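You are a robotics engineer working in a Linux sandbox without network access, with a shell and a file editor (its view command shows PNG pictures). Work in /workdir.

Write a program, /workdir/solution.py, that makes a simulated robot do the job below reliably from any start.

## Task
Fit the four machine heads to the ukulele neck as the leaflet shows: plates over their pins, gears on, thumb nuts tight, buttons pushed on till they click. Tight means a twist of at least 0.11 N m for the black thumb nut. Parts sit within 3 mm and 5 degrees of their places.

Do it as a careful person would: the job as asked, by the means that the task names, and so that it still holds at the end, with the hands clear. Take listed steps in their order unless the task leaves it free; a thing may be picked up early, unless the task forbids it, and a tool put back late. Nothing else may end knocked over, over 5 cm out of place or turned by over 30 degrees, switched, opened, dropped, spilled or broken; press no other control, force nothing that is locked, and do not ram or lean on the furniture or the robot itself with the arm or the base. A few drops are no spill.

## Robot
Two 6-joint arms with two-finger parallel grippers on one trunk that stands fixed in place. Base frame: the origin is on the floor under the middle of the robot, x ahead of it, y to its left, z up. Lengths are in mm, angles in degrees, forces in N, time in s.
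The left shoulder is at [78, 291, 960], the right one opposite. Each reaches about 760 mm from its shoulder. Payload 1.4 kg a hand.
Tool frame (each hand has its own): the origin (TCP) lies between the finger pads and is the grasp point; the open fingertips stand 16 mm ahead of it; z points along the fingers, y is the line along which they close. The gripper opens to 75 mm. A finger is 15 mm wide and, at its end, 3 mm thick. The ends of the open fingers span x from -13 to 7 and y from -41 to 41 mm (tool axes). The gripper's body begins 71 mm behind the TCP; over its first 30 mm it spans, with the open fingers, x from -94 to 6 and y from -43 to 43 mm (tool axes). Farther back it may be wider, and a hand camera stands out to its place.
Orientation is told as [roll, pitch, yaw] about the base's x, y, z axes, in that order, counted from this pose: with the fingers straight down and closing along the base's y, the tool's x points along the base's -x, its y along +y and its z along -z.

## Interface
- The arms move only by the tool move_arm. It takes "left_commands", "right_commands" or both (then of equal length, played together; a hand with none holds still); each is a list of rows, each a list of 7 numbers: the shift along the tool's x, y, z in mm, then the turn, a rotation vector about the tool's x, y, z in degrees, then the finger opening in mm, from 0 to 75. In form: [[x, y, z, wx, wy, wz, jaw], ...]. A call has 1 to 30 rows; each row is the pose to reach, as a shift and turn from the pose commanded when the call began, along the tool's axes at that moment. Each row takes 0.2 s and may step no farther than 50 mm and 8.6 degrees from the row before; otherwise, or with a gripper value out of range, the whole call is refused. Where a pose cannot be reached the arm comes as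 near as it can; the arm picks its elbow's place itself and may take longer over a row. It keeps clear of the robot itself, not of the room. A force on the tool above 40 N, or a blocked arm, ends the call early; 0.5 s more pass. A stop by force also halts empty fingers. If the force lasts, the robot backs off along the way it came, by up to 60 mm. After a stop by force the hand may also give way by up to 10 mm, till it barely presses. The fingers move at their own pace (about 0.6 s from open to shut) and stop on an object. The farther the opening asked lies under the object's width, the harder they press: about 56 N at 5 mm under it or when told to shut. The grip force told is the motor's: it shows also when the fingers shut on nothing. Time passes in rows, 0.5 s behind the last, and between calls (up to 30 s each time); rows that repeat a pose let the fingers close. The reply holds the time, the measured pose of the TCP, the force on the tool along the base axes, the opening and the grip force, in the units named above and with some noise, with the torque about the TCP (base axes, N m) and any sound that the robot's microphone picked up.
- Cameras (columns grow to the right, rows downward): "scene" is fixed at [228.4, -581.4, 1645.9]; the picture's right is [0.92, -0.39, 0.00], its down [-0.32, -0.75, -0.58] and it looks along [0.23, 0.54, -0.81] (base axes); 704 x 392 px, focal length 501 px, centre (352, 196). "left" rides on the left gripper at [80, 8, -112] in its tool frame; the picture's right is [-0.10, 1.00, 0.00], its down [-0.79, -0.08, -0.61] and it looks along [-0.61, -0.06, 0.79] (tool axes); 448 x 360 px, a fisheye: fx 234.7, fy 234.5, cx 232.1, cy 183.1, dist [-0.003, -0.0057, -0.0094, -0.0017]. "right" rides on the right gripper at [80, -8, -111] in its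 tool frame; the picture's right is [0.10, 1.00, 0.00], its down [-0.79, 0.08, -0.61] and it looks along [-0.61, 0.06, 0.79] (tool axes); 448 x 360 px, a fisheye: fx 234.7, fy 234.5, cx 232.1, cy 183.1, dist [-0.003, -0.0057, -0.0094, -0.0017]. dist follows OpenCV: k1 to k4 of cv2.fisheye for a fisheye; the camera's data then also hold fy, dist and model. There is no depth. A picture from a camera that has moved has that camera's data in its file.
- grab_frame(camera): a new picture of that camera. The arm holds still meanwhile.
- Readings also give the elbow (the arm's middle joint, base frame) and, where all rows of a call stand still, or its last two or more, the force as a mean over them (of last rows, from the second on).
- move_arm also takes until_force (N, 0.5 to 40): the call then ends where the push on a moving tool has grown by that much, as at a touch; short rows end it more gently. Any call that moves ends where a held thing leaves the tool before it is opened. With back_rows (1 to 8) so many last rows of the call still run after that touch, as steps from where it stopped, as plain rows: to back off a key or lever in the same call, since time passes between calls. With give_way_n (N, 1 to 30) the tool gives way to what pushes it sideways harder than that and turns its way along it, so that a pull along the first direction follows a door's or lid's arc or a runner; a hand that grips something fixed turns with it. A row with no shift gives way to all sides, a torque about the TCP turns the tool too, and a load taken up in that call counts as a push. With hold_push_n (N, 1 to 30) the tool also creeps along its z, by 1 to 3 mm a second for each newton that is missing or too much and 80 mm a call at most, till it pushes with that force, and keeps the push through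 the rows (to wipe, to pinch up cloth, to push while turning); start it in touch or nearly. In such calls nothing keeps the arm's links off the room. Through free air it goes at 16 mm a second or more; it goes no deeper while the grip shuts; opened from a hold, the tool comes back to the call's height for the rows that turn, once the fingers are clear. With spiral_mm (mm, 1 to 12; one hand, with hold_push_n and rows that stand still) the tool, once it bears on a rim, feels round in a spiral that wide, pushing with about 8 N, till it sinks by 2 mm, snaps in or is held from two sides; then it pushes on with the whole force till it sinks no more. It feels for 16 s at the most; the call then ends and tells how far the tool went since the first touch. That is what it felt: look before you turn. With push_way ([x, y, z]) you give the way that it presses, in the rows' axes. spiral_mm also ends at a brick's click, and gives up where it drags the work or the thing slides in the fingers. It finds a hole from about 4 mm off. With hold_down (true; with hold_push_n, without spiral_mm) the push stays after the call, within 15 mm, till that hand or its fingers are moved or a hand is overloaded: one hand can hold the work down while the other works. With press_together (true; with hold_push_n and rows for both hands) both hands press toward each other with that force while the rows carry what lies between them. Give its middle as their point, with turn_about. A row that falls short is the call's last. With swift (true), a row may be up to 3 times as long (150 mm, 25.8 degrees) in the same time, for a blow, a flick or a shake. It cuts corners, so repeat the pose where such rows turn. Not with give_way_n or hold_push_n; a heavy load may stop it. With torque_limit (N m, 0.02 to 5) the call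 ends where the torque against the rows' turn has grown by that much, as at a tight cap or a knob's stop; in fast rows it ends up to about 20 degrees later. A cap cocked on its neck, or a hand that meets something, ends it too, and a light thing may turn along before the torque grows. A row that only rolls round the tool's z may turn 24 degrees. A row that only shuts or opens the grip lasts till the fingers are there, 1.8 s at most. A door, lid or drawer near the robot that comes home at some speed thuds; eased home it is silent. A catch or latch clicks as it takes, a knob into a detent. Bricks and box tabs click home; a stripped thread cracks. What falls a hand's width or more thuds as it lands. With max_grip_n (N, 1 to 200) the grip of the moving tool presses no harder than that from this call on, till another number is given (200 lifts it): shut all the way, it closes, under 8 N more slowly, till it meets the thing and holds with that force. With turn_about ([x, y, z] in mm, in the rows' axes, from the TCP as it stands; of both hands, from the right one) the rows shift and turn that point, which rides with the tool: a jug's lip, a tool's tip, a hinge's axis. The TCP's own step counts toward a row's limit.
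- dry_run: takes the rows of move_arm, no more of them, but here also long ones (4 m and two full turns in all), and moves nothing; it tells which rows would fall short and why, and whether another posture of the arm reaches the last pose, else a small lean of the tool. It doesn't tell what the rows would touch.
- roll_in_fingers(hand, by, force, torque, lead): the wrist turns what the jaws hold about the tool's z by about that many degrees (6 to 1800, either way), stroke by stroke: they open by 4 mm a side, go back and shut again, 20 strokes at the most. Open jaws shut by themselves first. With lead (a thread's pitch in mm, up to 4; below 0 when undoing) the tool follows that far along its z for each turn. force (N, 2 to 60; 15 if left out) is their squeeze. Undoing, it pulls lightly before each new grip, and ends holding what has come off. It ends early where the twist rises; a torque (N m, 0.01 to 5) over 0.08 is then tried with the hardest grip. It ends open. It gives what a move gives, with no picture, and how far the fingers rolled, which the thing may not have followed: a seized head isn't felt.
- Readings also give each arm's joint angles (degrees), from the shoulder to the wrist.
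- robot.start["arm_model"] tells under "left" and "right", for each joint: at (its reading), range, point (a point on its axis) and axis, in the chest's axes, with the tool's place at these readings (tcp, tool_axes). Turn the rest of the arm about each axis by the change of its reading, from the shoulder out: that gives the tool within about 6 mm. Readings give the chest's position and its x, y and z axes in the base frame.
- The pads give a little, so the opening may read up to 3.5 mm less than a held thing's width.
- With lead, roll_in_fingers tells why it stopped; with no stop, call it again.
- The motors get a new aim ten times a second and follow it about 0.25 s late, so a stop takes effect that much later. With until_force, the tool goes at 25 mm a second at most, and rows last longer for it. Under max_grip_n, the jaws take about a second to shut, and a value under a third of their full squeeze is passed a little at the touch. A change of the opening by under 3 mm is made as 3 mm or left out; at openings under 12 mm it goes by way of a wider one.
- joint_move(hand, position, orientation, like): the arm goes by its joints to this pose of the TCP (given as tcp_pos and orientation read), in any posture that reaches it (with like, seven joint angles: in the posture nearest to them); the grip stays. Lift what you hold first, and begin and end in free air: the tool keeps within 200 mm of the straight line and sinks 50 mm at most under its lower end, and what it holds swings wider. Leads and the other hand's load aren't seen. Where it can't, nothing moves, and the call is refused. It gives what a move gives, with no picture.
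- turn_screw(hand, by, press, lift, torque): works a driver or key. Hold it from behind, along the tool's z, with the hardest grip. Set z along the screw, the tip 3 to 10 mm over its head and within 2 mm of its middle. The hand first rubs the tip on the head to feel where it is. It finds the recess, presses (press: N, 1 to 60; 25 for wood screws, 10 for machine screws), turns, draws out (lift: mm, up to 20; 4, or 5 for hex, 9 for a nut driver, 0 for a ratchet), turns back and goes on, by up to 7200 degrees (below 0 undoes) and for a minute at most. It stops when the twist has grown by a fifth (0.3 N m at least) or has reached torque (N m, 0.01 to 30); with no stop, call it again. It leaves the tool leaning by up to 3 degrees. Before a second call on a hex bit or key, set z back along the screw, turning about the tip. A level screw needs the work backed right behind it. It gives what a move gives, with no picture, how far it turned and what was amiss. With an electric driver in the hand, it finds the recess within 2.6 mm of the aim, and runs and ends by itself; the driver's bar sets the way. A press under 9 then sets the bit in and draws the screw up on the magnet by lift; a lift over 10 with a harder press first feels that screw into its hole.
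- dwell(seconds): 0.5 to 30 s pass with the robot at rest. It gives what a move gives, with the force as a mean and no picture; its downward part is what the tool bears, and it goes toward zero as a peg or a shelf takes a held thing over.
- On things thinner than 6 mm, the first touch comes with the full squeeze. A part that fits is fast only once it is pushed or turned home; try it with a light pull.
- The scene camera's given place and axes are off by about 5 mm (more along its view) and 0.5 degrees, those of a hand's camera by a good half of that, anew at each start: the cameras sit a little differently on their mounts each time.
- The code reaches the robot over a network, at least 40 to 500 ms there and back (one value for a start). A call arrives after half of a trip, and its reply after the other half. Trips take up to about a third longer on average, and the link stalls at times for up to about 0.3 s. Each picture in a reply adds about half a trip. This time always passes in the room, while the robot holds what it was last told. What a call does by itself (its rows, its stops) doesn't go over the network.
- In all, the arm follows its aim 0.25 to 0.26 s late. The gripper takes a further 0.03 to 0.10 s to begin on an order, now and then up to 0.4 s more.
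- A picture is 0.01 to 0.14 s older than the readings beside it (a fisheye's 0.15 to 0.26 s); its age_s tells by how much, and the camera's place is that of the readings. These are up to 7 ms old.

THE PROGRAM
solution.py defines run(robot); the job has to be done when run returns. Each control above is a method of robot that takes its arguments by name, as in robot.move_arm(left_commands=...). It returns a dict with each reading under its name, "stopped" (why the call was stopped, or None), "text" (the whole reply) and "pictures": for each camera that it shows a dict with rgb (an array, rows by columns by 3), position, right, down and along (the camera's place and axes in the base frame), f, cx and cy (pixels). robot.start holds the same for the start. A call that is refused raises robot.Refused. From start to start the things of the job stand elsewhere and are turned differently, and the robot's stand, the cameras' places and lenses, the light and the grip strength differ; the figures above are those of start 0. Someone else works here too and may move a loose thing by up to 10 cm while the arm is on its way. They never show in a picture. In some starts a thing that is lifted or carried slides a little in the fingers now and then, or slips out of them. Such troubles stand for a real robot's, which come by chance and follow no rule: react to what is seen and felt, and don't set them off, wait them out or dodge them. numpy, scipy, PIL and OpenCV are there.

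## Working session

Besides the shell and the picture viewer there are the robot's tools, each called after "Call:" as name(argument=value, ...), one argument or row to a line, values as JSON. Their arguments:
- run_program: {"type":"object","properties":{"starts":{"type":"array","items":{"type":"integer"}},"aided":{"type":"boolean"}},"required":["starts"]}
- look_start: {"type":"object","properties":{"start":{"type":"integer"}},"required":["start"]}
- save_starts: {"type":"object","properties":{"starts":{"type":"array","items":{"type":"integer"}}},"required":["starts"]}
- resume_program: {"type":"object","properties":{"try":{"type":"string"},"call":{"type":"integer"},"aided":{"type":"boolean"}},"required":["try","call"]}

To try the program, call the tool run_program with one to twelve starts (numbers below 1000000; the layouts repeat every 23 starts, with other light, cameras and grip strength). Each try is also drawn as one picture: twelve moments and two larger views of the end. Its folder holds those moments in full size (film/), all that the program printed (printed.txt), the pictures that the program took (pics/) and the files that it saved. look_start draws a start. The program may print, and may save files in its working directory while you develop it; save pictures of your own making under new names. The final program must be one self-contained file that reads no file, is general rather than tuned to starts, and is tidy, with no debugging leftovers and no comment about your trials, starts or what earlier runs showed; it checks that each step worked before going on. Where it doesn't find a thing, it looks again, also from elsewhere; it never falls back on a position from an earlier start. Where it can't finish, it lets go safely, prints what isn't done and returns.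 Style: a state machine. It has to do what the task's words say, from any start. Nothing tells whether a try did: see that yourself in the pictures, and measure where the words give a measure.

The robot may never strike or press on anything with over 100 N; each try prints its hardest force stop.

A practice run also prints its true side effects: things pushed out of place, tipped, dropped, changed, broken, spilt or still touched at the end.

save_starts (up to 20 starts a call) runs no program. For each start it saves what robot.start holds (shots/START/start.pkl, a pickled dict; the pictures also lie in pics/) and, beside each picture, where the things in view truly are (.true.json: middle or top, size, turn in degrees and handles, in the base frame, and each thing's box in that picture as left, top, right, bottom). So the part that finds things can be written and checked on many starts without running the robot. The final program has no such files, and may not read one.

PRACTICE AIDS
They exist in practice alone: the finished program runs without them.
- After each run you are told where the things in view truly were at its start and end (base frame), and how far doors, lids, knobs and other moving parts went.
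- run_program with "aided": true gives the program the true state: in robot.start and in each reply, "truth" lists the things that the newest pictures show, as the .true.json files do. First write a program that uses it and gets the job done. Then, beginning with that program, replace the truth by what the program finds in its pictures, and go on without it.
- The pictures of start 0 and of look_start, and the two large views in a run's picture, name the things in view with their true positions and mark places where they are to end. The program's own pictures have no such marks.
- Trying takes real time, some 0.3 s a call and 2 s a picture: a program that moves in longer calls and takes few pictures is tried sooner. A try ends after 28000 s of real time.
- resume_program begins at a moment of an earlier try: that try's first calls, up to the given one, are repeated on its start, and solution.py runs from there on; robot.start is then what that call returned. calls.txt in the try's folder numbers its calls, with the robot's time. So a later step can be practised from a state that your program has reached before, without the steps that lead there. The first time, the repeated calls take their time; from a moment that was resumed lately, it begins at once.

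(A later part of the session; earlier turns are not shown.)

```bash
cd /workdir && wc -l dev/src/*.py && ls runs | tail -30
```

```text
   18 dev/src/00_head.py
   85 dev/src/10_geometry.py
  151 dev/src/20_shapes.py
   69 dev/src/30_kinematics.py
  172 dev/src/40_estimate.py
  233 dev/src/50_vision.py
  140 dev/src/60_arm.py
  107 dev/src/65_room.py
  174 dev/src/70_shop.py
   78 dev/src/73_parts.py
  145 dev/src/75_survey.py
  135 dev/src/80_grasp.py
  155 dev/src/85_skills.py
   53 dev/src/86_stock.py
   91 dev/src/87_nut.py
   80 dev/src/88_button.py
  228 dev/src/90_machine.py
 2114 total
014_start16
015_start16
016_start16
017_start3
018_start16
019_start16
020_start0
020_start10
020_start14
020_start3
020_start5
020_start7
021_start0
021_start14
021_start16
021_start5
022_start0
022_start5
023_start1
023_start11
023_start12
023_start13
023_start15
023_start17
023_start18
023_start2
023_start4
023_start6
023_start8
023_start9
```

```bash
cd /workdir && cat dev/src/00_head.py dev/src/10_geometry.py dev/src/20_shapes.py dev/src/30_kinematics.py
```

```text
"""Fit four machine heads to a ukulele neck: plates, gears, thumb nuts, buttons.

The hand cameras measure the outlines of the neck and the parts. One Kalman filter turns these
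measurements into the places of the things and the errors of both arms. A state machine then takes
one part after the other through finding, picking, bringing, fitting and checking.

Lengths are in mm, angles in degrees, forces in N. Poses are 4 x 4 matrices.
"""
import functools
import itertools
from dataclasses import dataclass

import cv2
import numpy as np
from scipy.spatial import ConvexHull
from scipy.spatial.transform import Rotation

SIDES = ("left", "right")


# ------------------------------------------------------------------------------------ geometry

def frame(shift=(0, 0, 0), turn=(0, 0, 0)):
    """Poses from shifts and rotation vectors."""
    shift, turn = np.broadcast_arrays(np.asarray(shift, float), np.asarray(turn, float))
    pose = np.zeros(shift.shape[:-1] + (4, 4))
    matrices = Rotation.from_rotvec(np.radians(turn).reshape(-1, 3)).as_matrix()
    pose[..., :3, :3] = matrices.reshape(shift.shape + (3,))
    pose[..., :3, 3] = shift
    pose[..., 3, 3] = 1
    return pose


def spin(axis, angle):
    """Turns about the x, y or z axis (0, 1, 2)."""
    angle = np.radians(angle)
    pose = np.zeros(np.shape(angle) + (4, 4)) + np.eye(4)
    i, j = (axis + 1) % 3, (axis + 2) % 3
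    pose[..., i, i] = pose[..., j, j] = np.cos(angle)
    pose[..., j, i], pose[..., i, j] = np.sin(angle), -np.sin(angle)
    return pose


def twisted(twist):
    return frame(twist[..., :3], twist[..., 3:])


def twist_of(pose):
    turn = Rotation.from_matrix(pose[..., :3, :3].reshape(-1, 3, 3)).as_rotvec(degrees=True)
    return np.concatenate([pose[..., :3, 3], turn.reshape(pose.shape[:-2] + (3,))], -1)


def inverse(pose):
    return np.linalg.inv(pose)


def carry(pose, points):
    """Points of a frame, told in the frame around it."""
    points = np.asarray(points, float)
    if points.ndim == 1:
        return pose[..., :3, :3] @ points + pose[..., :3, 3]
    return points @ np.swapaxes(pose[..., :3, :3], -1, -2) + pose[..., None, :3, 3]


def flat(x, y, z=0.0, yaw=0.0):
    return frame((x, y, z), (0, 0, yaw))


def yaw_of(pose):
    return np.degrees(np.arctan2(pose[..., 1, 0] - pose[..., 0, 1], pose[..., 0, 0] + pose[..., 1, 1]))


def lean_of(pose):
    return np.degrees(np.arccos(np.clip(pose[..., 2, 2], -1, 1)))


def bearing(way):
    return np.degrees(np.arctan2(way[..., 1], way[..., 0]))


def raised(pose, height):
    return frame((0, 0, height)) @ pose


def wrap(angle):
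    return (angle + 180) % 360 - 180


def unit(vectors):
    return vectors / (np.linalg.norm(vectors, axis=-1, keepdims=True) + 1e-12)


def ramp(value, low, high):
    return np.clip((value - low) / (high - low), 0, 1)


def grid(*axes):
    return np.stack(np.meshgrid(*axes, indexing="ij"), -1).reshape(-1, len(axes)).astype(float)


def span(reach, step):
    count = int(np.ceil(reach / step))
    return np.arange(-count, count + 1) * step


# -------------------------------------------------------------------------------------- shapes

class Solid:
    """A convex lump. Its material says what its outline looks like; None only hides things."""

    def __init__(self, corners, material):
        hull = ConvexHull(corners)
        self.corners, self.material, self.planes = corners, material, hull.equations
        self.middle = corners.mean(0)
        face, k = np.nonzero(hull.neighbors > np.arange(len(hull.simplices))[:, None])
        self.faces = face, hull.neighbors[face, k]
        self.starts = corners[hull.simplices[face, (k + 1) % 3]]
        self.runs = corners[hull.simplices[face, (k + 2) % 3]] - self.starts

    def outline(self, eye, step):
        """Points on the outline as the eye sees it, and their outward normals."""
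        facing = self.planes @ np.append(eye, 1) > 0
        rim = facing[self.faces[0]] != facing[self.faces[1]]
        starts, runs = self.starts[rim], self.runs[rim]
        lengths = np.linalg.norm(runs, axis=1)
        ends = np.cumsum(lengths)
        along = np.arange(step / 2, lengths.sum(), step)
        edge = np.searchsorted(ends, along)
        points = starts[edge] + runs[edge] * (1 - (ends[edge] - along) / lengths[edge])[:, None]
        normals = unit(np.cross(runs[edge], points - eye))
        return points, normals * np.sign(((points - self.middle) * normals).sum(1))[:, None]

    def entry(self, eye, points, margin=0.0):
        """Where the rays to the points enter, as a share of the way; infinite if they miss."""
        rates = (points - eye) @ self.planes[:, :3].T
        shares = (margin - self.planes @ np.append(eye, 1)) / np.where(rates == 0, 1e-9, rates)
        first = np.where(rates < 0, shares, -9).max(1)
        last = np.where(rates >= 0, shares, 9).min(1)
        return np.where((first < last) & (last > 0), first, np.inf)


class Shape:
    """Solids, with round holes (x, y, radius) through the first, and bulk that has no clear edges."""

    def __init__(self, solids, holes=(), bulk=()):
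        self.solids, self.holes, self.body = solids, holes, [*solids, *bulk]
        self.corners = np.vstack([solid.corners for solid in self.body])
        self.middle = (self.corners.min(0) + self.corners.max(0)) / 2
        self.radius = np.linalg.norm(self.corners - self.middle, axis=1).max()

    def outline(self, eye, step):
        pieces = [(solid, *solid.outline(eye, step)) for solid in self.solids if solid.material]
        for x, y, radius in self.holes:
            ring, levels = circle(1, int(7 * radius / step) + 4), self.solids[0].corners[:, 2]
            rim = np.where(ring @ (eye[:2] - (x, y)) < 0, levels.min(), levels.max())
            pieces.append((self.solids[0], np.c_[(x, y) + radius * ring, rim], np.c_[-ring, np.zeros(len(ring))]))
        kept = []
        for solid, points, normals in pieces:
            clear = np.ones(len(points), bool)
            for other in self.solids:
                if other is not solid:
                    limit = np.inf if other.material in (solid.material, None) else 1
                    clear &= other.entry(eye, points + 0.6 * normals, 0.45) >= limit
            kept.append((points[clear], normals[clear], np.full(clear.sum(), solid.material, "U8")))
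        return [np.concatenate(column) for column in zip(*kept)]

    def hides(self, eye, points, margin):
        rays = unit(points - eye)
        near = np.linalg.norm(np.cross(rays, self.middle - eye), axis=1) < self.radius + margin
        hidden = np.zeros(len(points), bool)
        if near.any():
            for solid in self.body:
                hidden[near] |= solid.entry(eye, points[near], margin) < 1
        return hidden


def circle(radius, count=24):
    angles = np.arange(count) * 2 * np.pi / count
    return radius * np.c_[np.cos(angles), np.sin(angles)]


def prism(outline, low, high):
    return np.vstack([np.c_[outline, np.full(len(outline), z)] for z in (low, high)])


def box(xs, ys, zs):
    return grid(xs, ys, zs)


def lathe(profile, x=0.0, y=0.0):
    return np.vstack([np.c_[circle(radius) + (x, y), np.full(24, z)] for radius, z in profile])


def rod(radius, x0, x1, y, z):
    return lathe([(radius, x0), (radius, x1)], y, z)[:, [2, 0, 1]]


def mirrored(half):
    return np.array(half + [(x, -y) for x, y in half], float)


# The neck's frame lies on the headstock between the posts, with y toward the head's end. A part's
# frame lies on its underside. The seats are the plates' frames on the neck, in the leaflet's order.
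NECK_HEIGHT = 49.8
SEATS = [flat(-23, 34), flat(-23, -34), flat(23, 34, 0, 180), flat(23, -34, 0, 180)]
TIP = np.array([1.2, 0, 16.3])
TOES = np.array([[6.7, 0, 17.6], [-4, 0, 17.6]])
POST_HEIGHT = 17.8
THREAD_TOP = 16.6
PIN_Y = 15.7
PLATE_THICKNESS = 2.0
SHAFT_Y, SHAFT_Z, SHAFT_END = -16.8, 6.4, -39.5
HEADSTOCK = mirrored([(90, 0), (80.5, 42.5), (76, 46.5), (-61.5, 43.6), (-93.5, 22.6), (-110, 21)])[:, ::-1]
BUTTON = mirrored([(13.5, 6.1), (1.8, 13.4), (-1, 13.5), (-8, 12.4), (-11.2, 10.3), (-13, 7), (-13.5, 3)])

NECK = Shape(
    [Solid(prism(HEADSTOCK[HEADSTOCK[:, 1] > -100], -15.7, -1.2), "wood"),
     Solid(box((-23, 23), (-380, -92), (-23, 1)), None)]
    + [Solid(lathe([(3, 10.1), (3, 16.3), (2.2, POST_HEIGHT)], *seat[:2, 3]), "post") for seat in SEATS])
LEAFLET = Shape([Solid(prism([(0, -210), (0, 210), (3, -210), (3, 210)], 0, 297) @ spin(1, 30)[:3, :3].T, "paper")])
PLATFORM = Shape([Solid(box((-65, 165), (-412, 412), (850, 897)), None)])
SHAFT = Shape([Solid(rod(2.3, SHAFT_END, -15.7, SHAFT_Y, SHAFT_Z), "steel"),
               Solid(box((-15.7, -12.7), (-21.6, -12), (0, 12.3)), None)])
SHAPES = {
    "plate": Shape(
        [Solid(box((-15.7, 15.7), (-22.7, 20.8), (0, PLATE_THICKNESS)), "steel"),
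         Solid(box((-15.7, -12.7), (-21.6, -12), (0, 12.3)), "steel"),
         Solid(box((12.7, 15.7), (-21.6, -12), (0, 12.3)), "steel"),
         Solid(rod(4, -12.7, 12.7, SHAFT_Y, SHAFT_Z), "steel"),
         Solid(rod(2.3, SHAFT_END, -15.7, SHAFT_Y, SHAFT_Z), "steel")],
        [(0, 0, 4.8), (0, PIN_Y, 2)]),
    "gear": Shape([Solid(lathe([(12.2, 0), (12.2, 8)]), "brass")]),
    "nut": Shape([Solid(lathe([(9.1, 0), (9.1, 10)]), "black")]),
    "button": Shape([Solid(prism(BUTTON, 8.7, 8.9), "ivory")], bulk=[Solid(prism(BUTTON, 0, 8.9), None)]),
}
# Flanks mirror what is round them: a button's show only off the bench, and a gear's only on it.
LIFTED_SHAPES = {
    **SHAPES,
    "gear": Shape([Solid(lathe([(12, 7.9), (12, 8)]), "face")], [(0, 0, 4.2)]),
    "button": Shape([Solid(prism(BUTTON, 0, 8.9), "gloss")]),
}


@functools.cache
def finger_shape(gap):
    """Both fingers in the tool's frame, from sections of (z, back x, thickness)."""
    pieces = [([(16.3, -4, 3), (7, -13.5, 4.5), (-10, -25.4, 7.35)], "finger"),
              ([(-10, -25.4, 7.35), (-35, -62, 17)], None), ([(-35, -62, 17), (-55, -94, 24), (-75, -94, 30)], None)]
    solids = []
    for way, (sections, material) in itertools.product((-1, 1), pieces):
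        corners = [(x, way * (gap / 2 + y), z) for z, back, thickness in sections
                   for x, y in ((6.7, 0), (6.7, thickness), (back, 0), (back, thickness / 2))]
        solids.append(Solid(np.array(corners), material))
    return Shape(solids)


# ---------------------------------------------------------------------------------- kinematics

JOINTS = [0, 1, 3, 4, 5, 6]


class Linkage:
    """One arm's kinematics as its motors see it, for any number of postures at once."""

    def __init__(self, start, side):
        model = start["arm_model"][side]
        at, axes = np.array(model["at"])[JOINTS], np.array(model["axis"])[JOINTS]
        base, shoulder, elbow, wrist, bend, _ = np.array(model["point"])[JOINTS]
        centre = bend + axes[4] * ((wrist - bend) @ axes[4])
        self.limits = np.array(model["range"], float)[JOINTS]
        self.limits[0] = np.sort(self.limits[0] * np.sign(axes[0, 2]))
        self.foot = np.array([*base[:2], shoulder[2] + start["chest position"][2]])
        self.offset = np.linalg.norm((shoulder - base)[:2])
        self.upper, self.fore = np.linalg.norm(elbow - shoulder), np.linalg.norm(wrist - elbow)
        self.crook = np.degrees(np.arccos((wrist - elbow)[2] / self.fore)) - at[1] - at[2]
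        self.limits[2, 0] = 8 - self.crook
        self.drop = np.linalg.norm(centre - wrist)
        self.tool = np.array(model["tool_axes"]) @ (model["tcp"] - centre)

    def links(self, q):
        """The frames at the elbow, the wrist and the TCP."""
        q = np.moveaxis(np.asarray(q, float), -1, 0)
        elbow = frame(self.foot) @ spin(2, q[0]) @ flat(self.offset, 0) @ spin(1, q[1]) @ flat(0, 0, self.upper)
        wrist = elbow @ spin(1, q[2] + self.crook) @ flat(0, 0, self.fore) @ spin(1, q[3] - self.crook)
        return elbow, wrist, wrist @ flat(0, 0, self.drop) @ spin(0, q[4] - 90) @ spin(2, q[5]) @ frame(self.tool)

    def pose(self, q):
        return self.links(q)[-1]

    def joints(self, pose):
        """The posture for a pose; out of reach, the elbow's angle falls below its straight value."""
        centre = carry(pose, -self.tool) - self.foot
        swing = bearing(centre)
        local = spin(2, -swing) @ pose
        pitch = np.arctan2(local[..., 0, 2], local[..., 2, 2]) % (2 * np.pi)
        bend = -np.degrees(np.arcsin(np.clip(local[..., 1, 2], -1, 1)))
        roll = np.degrees(np.arctan2(local[..., 1, 0], local[..., 1, 1]))
        out = np.hypot(centre[..., 0], centre[..., 1]) - self.offset - self.drop * np.sin(pitch)
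        up = centre[..., 2] - self.drop * np.cos(pitch)
        cosine = (out ** 2 + up ** 2 - self.upper ** 2 - self.fore ** 2) / (2 * self.upper * self.fore)
        knee = np.arccos(np.clip(cosine, -1, 1))
        lift = np.arctan2(out, up) - np.arctan2(self.fore * np.sin(knee), self.upper + self.fore * np.cos(knee))
        lift, knee = np.degrees(lift), np.degrees(knee) - self.crook - 100 * np.maximum(cosine - 1, 0)
        return np.stack([swing, lift, knee, np.degrees(pitch) - lift - knee, bend + 90, roll], -1)

    def spare(self, q):
        """How many degrees lie between a posture and the nearest end of a joint's use."""
        return np.minimum(q - self.limits[:, 0], self.limits[:, 1] - q).min(-1)

    def jacobian(self, q, point=(0, 0, 0)):
        """Motion of a point of the tool (mm) and turn (degrees) in base axes, per degree of each joint."""
        poses = self.pose(q + np.vstack([np.zeros(6), 0.01 * np.eye(6)])) @ frame(point)
        moves = twist_of(inverse(poses[0]) @ poses[1:]) / 0.01
        return np.vstack([poses[0, :3, :3] @ moves[:, :3].T, poses[0, :3, :3] @ moves[:, 3:].T])

    def leverage(self, q):
        """How far the hand's weight hangs out from each joint, in units of 300 mm."""
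        elbow, wrist, tool = self.links(q)
        weight = carry(tool, (-self.tool[0], 0, -110))
        out = np.stack([np.cos(np.radians(q[..., 0])), np.sin(np.radians(q[..., 0])), 0 * q[..., 0]], -1)
        levers = [((weight - origin) * out).sum(-1) for origin in (self.foot, elbow[..., :3, 3], wrist[..., :3, 3])]
        sideways = -100 * np.sin(np.radians(q[..., 4] - 90))
        return np.stack([0 * sideways, *levers, sideways, 0 * sideways], -1) / 300
```

```bash
cd /workdir && cat dev/src/40_estimate.py dev/src/50_vision.py
```

```text
# ---------------------------------------------------------------------------------- estimation

class Filter:
    """A Kalman filter over named blocks. A pose is any function of a batch of states."""

    def __init__(self):
        self.mean, self.cov, self.blocks = np.zeros(0), np.zeros((0, 0)), {}

    def reset(self, name, sigma):
        """Give a block, new or old, the mean zero and its own doubt."""
        if name not in self.blocks:
            self.blocks[name] = slice(len(self.mean), len(self.mean) + len(sigma))
            self.mean, self.cov = np.pad(self.mean, (0, len(sigma))), np.pad(self.cov, (0, len(sigma)))
        self.fade(name, np.zeros(len(sigma)), sigma)

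    def fade(self, name, keep, sigma):
        block = self.blocks[name]
        self.mean[block] *= keep
        self.cov[block] *= keep[:, None]
        self.cov[:, block] *= keep
        self.loosen(name, np.sqrt(1 - keep ** 2) * sigma)

    def loosen(self, name, sigma):
        block = self.blocks[name]
        self.cov[block, block] += np.diag(np.square(sigma))

    def tie(self, name, slope):
        """Replace a block by a linear function of the state's error."""
        block = self.blocks[name]
        change = np.eye(len(self.mean))
        change[block] = slope
        self.cov = change @ self.cov @ change.T
        self.mean[block] = 0

    def linearise(self, function, state=None):
        """A pose and the slope of its own twist over the state."""
        state = self.mean if state is None else state
        poses = function(state + np.vstack([0 * state, 1e-3 * np.eye(len(state))]))
        return poses[0], twist_of(inverse(poses[0]) @ poses[1:]).T / 1e-3

    def update(self, function, seen, information, pull):
        """Take in a cost of t'(information)t + 2 pull't on the twist t from the seen pose."""
        state = self.mean
        for _ in range(3):
            pose, slope = self.linearise(function, state)
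            off = twist_of(inverse(seen) @ pose) + slope @ (self.mean - state)
            cross = self.cov @ slope.T
            gain = cross @ inverse(np.eye(6) + information @ slope @ cross)
            state = self.mean - gain @ (information @ off + pull)
        cov = self.cov - gain @ information @ cross.T
        self.mean, self.cov = state, (cov + cov.T) / 2


class Thing:
    """Something whose pose is estimated in the frame of its parent: the bench, the neck or a hand."""

    def __init__(self, belief, kind, shape, parent, local, sigma):
        self.belief, self.kind, self.shape = belief, kind, shape
        self.trust = 1.0
        self.put(parent, local, sigma)

    def put(self, parent, local, sigma):
        self.parent, self.local = parent, local
        self.belief.reset(self, sigma)

    def hand_over(self, parent):
        local, slope = self.belief.linearise(lambda x: inverse(parent.poses(x)) @ self.poses(x))
        self.parent, self.local = parent, local
        self.belief.tie(self, slope)

    def poses(self, x):
        own = self.local @ twisted(x[..., self.belief.blocks[self]])
        return own if self.parent is None else self.parent.poses(x) @ own

    @property
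    def pose(self):
        return self.poses(self.belief.mean)

    @property
    def middle(self):
        return carry(self.pose, self.shape.middle)

    def seen_from(self, other):
        return inverse(other.pose) @ self.pose

    def doubt(self, other):
        """Standard deviations of its twist relative to another thing."""
        slope = self.belief.linearise(lambda x: inverse(other.poses(x)) @ self.poses(x))[1]
        return np.sqrt(np.diag(slope @ self.belief.cov @ slope.T))


class ArmModel:
    """Where a hand and its camera truly are, given the motors' readings."""

    DOUBTS = {
        "zero": [1.5, 2, 2, 2.5, 2.5, 2.5],
        "gain": [0.3, 0.3, 0.3, 0.3, 0.3, 0.3],
        "sag": [0, 0.6, 0.6, 1, 1, 0],
        "foot": [3, 3, 3, 0.3, 0.3, 0.3],
        "wrist": [3, 3, 3, 1, 1, 1],
        "camera": [2.5, 2.5, 2.5, 0.4, 0.4, 0.4],
        "drift": [0.08, 0.1, 0.1, 0.15, 0.15, 0.15],
        "play": [0.08, 0.03, 0.03, 0.06, 0.08, 0.12],
    }
    MIDDLE = np.array([0, 45, 80, 45, 90, 0])
    BENDING = 0.055

    def __init__(self, belief, start, side):
        self.belief, self.side = belief, side
        self.linkage = Linkage(start, side)
        self.read = read_pose(start, side)
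        self.q, self.lag = self.linkage.joints(self.read), np.zeros(6)
        self.mount = inverse(self.read) @ camera_pose(start["pictures"][side])
        for name, sigma in self.DOUBTS.items():
            belief.reset((side, name), np.array(sigma))

    def note(self, reply, aim):
        """Take new readings. Links bend under a load; errors that no formula holds fade as the joints move."""
        self.read = read_pose(reply, self.side)
        q = self.linkage.joints(self.read)
        self.lag = self.linkage.joints(aim) - q
        q = q - self.BENDING * (self.lag - np.clip(self.lag, -0.4, 0.4))
        moved = np.abs(q - self.q)
        self.q = q
        self.belief.fade((self.side, "drift"), np.full(6, np.exp(-moved.max() / 40)), self.DOUBTS["drift"])
        self.belief.fade((self.side, "play"), np.exp(-(moved / 0.25) ** 2), self.DOUBTS["play"])

    def block(self, x, name):
        return x[..., self.belief.blocks[self.side, name]]

    def true_poses(self, x, q):
        error = (self.block(x, "zero") + self.block(x, "drift") + self.block(x, "play")
                 + self.block(x, "gain") * (q - self.MIDDLE) / 60 + self.block(x, "sag") * self.linkage.leverage(q))
        foot = frame(self.linkage.foot)
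        return (foot @ twisted(self.block(x, "foot")) @ inverse(foot)
                @ self.linkage.pose(q + error) @ twisted(self.block(x, "wrist")))

    def poses(self, x):
        return self.true_poses(x, self.q)

    def camera_poses(self, x, q):
        return self.true_poses(x, q) @ self.mount @ twisted(self.block(x, "camera"))

    @property
    def pose(self):
        return self.poses(self.belief.mean)

    def pose_at(self, q):
        return self.true_poses(self.belief.mean, q)

    def joints_for(self, pose):
        """The readings at which the hand truly has this pose."""
        q = self.linkage.joints(pose @ inverse(self.pose) @ self.read)
        for _ in range(4):
            q = self.linkage.joints(pose @ inverse(self.pose_at(q)) @ self.linkage.pose(q))
        return q


def read_pose(reply, side):
    pose = np.eye(4)
    pose[:3, :3] = Rotation.from_euler("xyz", reply[side + "_orientation"], degrees=True).as_matrix()
    pose[:3, 3] = reply[side + "_tcp_pos"]
    return pose @ spin(1, 180)


def camera_pose(data):
    pose = np.eye(4)
    pose[:3, :3] = Rotation.from_matrix(np.array([data["right"], data["down"], data["along"]]).T).as_matrix()
    pose[:3, 3] = data["position"]
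    return pose


# -------------------------------------------------------------------------------------- vision

def colour_features(rgb):
    """Redness, yellowness and brightness, as logarithms."""
    logs = np.log(rgb + 4)
    return np.stack([logs[..., 0] - logs[..., 1], logs[..., 1] - logs[..., 2], logs[..., 1]], -1)


def likeness(material, colour):
    """How much a colour, told relative to the bench's, looks like a material: 0 to 1."""
    red, yellow, bright = colour[..., 0], colour[..., 1], colour[..., 2]
    if material == "bench":
        return (ramp(red, -0.1, -0.05) * ramp(red, 0.15, 0.08) * ramp(yellow, -0.15, -0.07)
                * ramp(yellow, 0.28, 0.16) * ramp(bright, -1.35, -0.95))
    if material == "wood":
        return ramp(red, 0.1, 0.26) * ramp(yellow, 0.45, 0.3) * ramp(bright, -2.1, -1.6)
    if material == "brass":
        return ramp(yellow, 0.15, 0.38) * ramp(bright, -1.7, -1.2) * ramp(red, 0.36, 0.26)
    if material == "black":
        return ramp(bright, -0.75, -1.25) * ramp(red, 0.3, 0.2)
    pale = ramp(yellow, -0.05, -0.15) * ramp(red, 0.1, 0.0)
    return pale * ramp(bright, -0.8, -0.4) if material == "ivory" else pale


def boundary(material, inner, outer):
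    """How much a pair of colours looks like the edge of a material: 0 to 1."""
    def gained(name):
        return likeness(name, inner) - likeness(name, outer)

    darker = outer[..., 2] - inner[..., 2]
    if material == "post":
        return ramp(outer[..., 0] - inner[..., 0], 0.05, 0.2) * likeness("wood", outer)
    if material == "wood":
        return likeness("wood", inner) * np.maximum(1 - likeness("wood", outer), ramp(inner[..., 0] - outer[..., 0], 0.07, 0.17))
    if material == "finger":
        return ramp(inner[..., 2], -0.3, -0.6) * np.maximum(ramp(darker, 0.15, 0.5), -gained("wood"))
    if material == "paper":
        brighter = 0.7 * ramp(-darker, 0.05, 0.25) * likeness("ivory", inner)
        return np.maximum(brighter, likeness("bench", outer) * likeness("steel", inner))
    if material == "steel":
        on_grey = 0.6 * likeness("steel", outer) * ramp(np.abs(darker), 0.08, 0.3)
        return np.maximum.reduce([gained("steel"), -gained("bench"), -gained("wood"), on_grey])
    if material == "black":
        return np.maximum(gained("black"), likeness("black", inner) * ramp(darker, 0.15, 0.5))
    if material in ("gloss", "face"):
        change = ramp(np.linalg.norm((inner - outer) * (2, 2, 1), axis=-1), 0.05, 0.25)
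        return change * (ramp(inner[..., 0], 0.16, 0.08) if material == "gloss" else likeness("brass", inner))
    if material == "ivory":
        return np.maximum(gained("ivory"), 0.7 * likeness("ivory", inner) * ramp(np.abs(darker), 0.05, 0.2))
    return np.maximum(gained(material), 0)


def sample(image, pixels):
    shape = pixels.shape[:-1]
    pixels = pixels.reshape(-1, 2).astype(np.float32)
    rows = np.pad(pixels, ((0, 256 - len(pixels) % 256), (0, 0))).reshape(-1, 256, 2)
    values = cv2.remap(image, rows, None, cv2.INTER_LINEAR, borderMode=cv2.BORDER_REPLICATE)
    return values.reshape(-1, *image.shape[2:])[:len(pixels)].reshape(shape + image.shape[2:])


class Picture:
    """One picture of a hand's fisheye camera."""

    def __init__(self, data, bench_colour):
        self.focus = np.array([data["f"], data["fy"]])
        self.centre = np.array([data["cx"], data["cy"]])
        self.bend = np.array([*data["dist"][::-1], 1])
        rgb = np.asarray(data["rgb"], np.float32)
        self.size = np.array(rgb.shape[1::-1])
        self.light = 255 * (rgb / 255) ** 2.2
        colour = colour_features(cv2.GaussianBlur(rgb, (0, 0), 0.7))
        self.bench_colour = self.commonest(colour[:240:2, ::2].reshape(-1, 3), bench_colour)
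        self.colour = (colour - self.bench_colour).astype(np.float32)

    @staticmethod
    def commonest(colours, guess):
        for width in (0.1, 0.07, 0.05, 0.04):
            near = (np.abs(colours - guess) < (width, 1.4 * width, 0.8)).all(1)
            if near.sum() < 1200:
                break
            guess = np.median(colours[near], axis=0)
        return guess

    def project(self, points):
        radius = np.hypot(points[..., 0], points[..., 1]) + 1e-9
        angle = np.minimum(np.arctan2(radius, points[..., 2]), 1.35)
        return self.centre + self.focus * points[..., :2] * (angle * np.polyval(self.bend, angle ** 2) / radius)[..., None]

    def rays(self, pixels):
        offsets = (pixels - self.centre) / self.focus
        radius = angle = np.linalg.norm(offsets, axis=-1, keepdims=True) + 1e-9
        for _ in range(6):
            angle = radius / np.polyval(self.bend, angle ** 2)
        return np.concatenate([offsets * np.sin(angle) / radius, np.cos(angle)], -1)

    def shows(self, pixels):
        """Inside the lens's circle and above the gripper's body."""
        return ((pixels > 4).all(-1) & (pixels[..., 0] < self.size[0] - 5) & (pixels[..., 1] < self.centre[1] + 55)
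                & (np.linalg.norm(pixels - self.centre, axis=-1) < 0.94 * self.focus[0]))

    def edges(self, pixels, normals, materials, reach):
        """Along each normal, the distance to the best edge of that material, and its weight."""
        steps = span(reach + 3, 0.5)
        lines = pixels[:, None] + normals[:, None] * steps[:, None]
        across = (normals[:, ::-1] * (1, -1))[:, None]
        light = sum(sample(self.light, lines + k * across) for k in (-1, 0, 1)) / 3
        slope = np.linalg.norm(light[:, 7:-3] - light[:, 3:-7], axis=2)
        rgb = 255 * (light / 255) ** (1 / 2.2)
        contrast = np.linalg.norm(rgb[:, 7:-3] - rgb[:, 3:-7], axis=2)
        colour = colour_features(rgb) - self.bench_colour
        fits = np.zeros_like(slope)
        for material in set(materials):
            rows = materials == material
            fits[rows] = boundary(material, colour[rows, :-10], colour[rows, 10:])
        steps = steps[5:-5]
        peaks = (slope[:, 1:-1] >= slope[:, :-2]) & (slope[:, 1:-1] > slope[:, 2:])
        merit = peaks * (np.sqrt(contrast) * fits * np.exp(-0.5 * (steps / reach) ** 2))[:, 1:-1]
        rows, best = np.arange(len(pixels)), merit.argmax(1) + 1
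        before, top, after = (slope[rows, best + k] for k in (-1, 0, 1))
        distances = steps[best] + np.clip(0.25 * (before - after) / np.minimum(before - 2 * top + after, -1e-6), -0.5, 0.5)
        return distances, (merit.max(1) > 0) * fits[rows, best] * ramp(contrast[rows, best], 0, 20)


@dataclass
class Sighting:
    """A shape's pose in the camera's frame, what the edges say about it and how many of them agree."""
    pose: np.ndarray
    information: np.ndarray
    pull: np.ndarray
    support: float
    count: int
    snugness: float = 0.0

    def misfit(self, expected, cov):
        """How badly the edges go with an expected pose: minus twice the log of their likelihood."""
        off = twist_of(inverse(self.pose) @ expected)
        slope, growth = self.information @ off + self.pull, np.eye(6) + self.information @ cov
        return off @ (slope + self.pull) - slope @ cov @ np.linalg.solve(growth, slope) + np.linalg.slogdet(growth)[1]


class Tracker:
    """Fits a shape's outline to a picture. Screens are the (shape, pose) pairs that may hide it."""

    FLOOR = np.diag(np.square([0.12, 0.12, 0.12, 0.12, 0.12, 0.12]))
    BLOOM = 0.25

    def __init__(self, picture, shape, screens):
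        self.picture, self.shape = picture, shape
        self.screens = [(screen, inverse(pose)) for screen, pose in screens]

    def outline(self, pose):
        """The visible outline: points, normals and materials."""
        eye = inverse(pose)[:3, 3]
        step = max(np.linalg.norm(eye) / self.picture.focus[0] * 2.5, self.shape.radius / 90)
        points, normals, materials = self.shape.outline(eye, step)
        beside = carry(pose, points + normals * step / 2)
        shown = self.picture.shows(self.picture.project(beside))
        for screen, into in self.screens:
            shown &= ~screen.hides(into[:3, 3], carry(into, beside - 3.5 * unit(beside)), 1.0)
        return points[shown], normals[shown], materials[shown]

    def pixels(self, pose, points, normals):
        pixels = self.picture.project(carry(pose, points))
        return pixels, unit(self.picture.project(carry(pose, points + 0.1 * normals)) - pixels)

    def scores(self, pose, twists, width=2.5):
        """How well the outline at a pose, moved by each twist, lies between the right colours."""
        points, normals, materials = self.outline(pose)
        if len(points) < 8:
            return np.zeros(len(twists))
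        pixels, outward = self.pixels(pose @ twisted(twists), points, normals)
        inner, outer = (sample(self.picture.colour, pixels + way * width * outward) for way in (-1, 1))
        total = sum(boundary(material, inner[:, materials == material], outer[:, materials == material]).sum(1)
                    for material in set(materials))
        return total / len(points)

    def sparse_scores(self, pose, twists):
        """Like scores, for far-flung twists of a big flat shape: sums up what shows of its outline."""
        points, normals, materials = self.shape.outline(inverse(pose)[:3, 3], 25)
        pixels, outward = self.pixels(pose @ twisted(twists), points, normals)
        inner, outer = (sample(self.picture.colour, pixels + way * 4 * outward) for way in (-1, 1))
        return (boundary(materials[0], inner, outer) * self.picture.shows(pixels)).sum(1)

    def find(self, expected, cov):
        """Fit near the expected pose; where that is in doubt, search by trial poses first."""
        random = np.random.default_rng(0)
        points = self.outline(expected)[0][::4]
        if len(points) < 2:
            return self.fit(expected, expected, cov)
        pose, spread, size = expected, cov, self.picture.focus[0] * self.shape.radius / np.linalg.norm(expected[:3, 3])
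        for _ in range(4):
            twists = random.multivariate_normal(np.zeros(6), 1.5 * spread, 500, check_valid="ignore")
            moves = self.picture.project(carry(pose @ twisted(twists[:40]), points)) - self.picture.project(carry(pose, points))
            blur = np.sqrt(np.mean(moves ** 2))
            if blur < 1.8:
                break
            best = twists[np.argsort(-self.scores(pose, twists, np.clip(blur / 2, 2, max(2, min(size / 5, 9)))))[:20]]
            pose, spread = pose @ twisted((best[0] + np.median(best, axis=0)) / 2), np.cov(best.T) * 0.7 + 0.02 * spread
        return self.fit(pose, expected, cov, (5, 3, 2, 1.5) if blur > 1 or pose is not expected else (3, 2, 1.5))

    def fit(self, pose, expected, cov, reaches=(5, 3, 2, 1.5)):
        """Starting from a pose, balance the edges against the expected pose and its covariance."""
        sighting = Sighting(pose, np.zeros((6, 6)), np.zeros(6), 0.0, 0)
        nudges = twisted(0.01 * np.eye(6))
        for reach in reaches:
            points, normals, materials = self.outline(pose)
            if len(points) < 8:
                return Sighting(pose, np.zeros((6, 6)), np.zeros(6), 0.0, len(points))
            pixels, outward = self.pixels(pose, points, normals)
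            distances, weights = self.picture.edges(pixels, outward, materials, reach)
            slopes = ((self.picture.project(carry(pose @ nudges, points)) - pixels) * outward).sum(-1).T / 0.01
            slopes = np.c_[slopes, np.ones(len(points))]
            off, step = twist_of(inverse(expected) @ pose), np.zeros(7)
            for _ in range(4):
                misses = slopes @ step - distances
                trust = weights / (1 + (misses / (0.35 * reach)) ** 2) / 0.6 ** 2
                normal = slopes.T @ (slopes * trust[:, None])
                normal[6, 6] += 1 / self.BLOOM ** 2
                pull = -slopes.T @ (trust * distances)
                share = normal[:6, 6] / normal[6, 6]
                information = normal[:6, :6] - np.outer(share, normal[6, :6])
                reduced = pull[:6] - share * pull[6]
                step[:6] = np.linalg.solve(np.eye(6) + cov @ information, -off - cov @ reduced)
                step[6] = -(pull[6] + normal[6, :6] @ step[:6]) / normal[6, 6]
            pose = pose @ twisted(step[:6])
            soften = inverse(np.eye(6) + information @ self.FLOOR)
            misses = np.where(weights > 0.3, np.abs(slopes @ step - distances), 9)
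            support = (misses < 1.2).sum() / max(((misses < 1.2) | (materials != "post")).sum(), 1)
            sighting = Sighting(pose, soften @ information, soften @ (reduced + information @ step[:6]),
                                support, len(points), np.exp(-(misses / 0.6) ** 2).mean())
        return sighting
```

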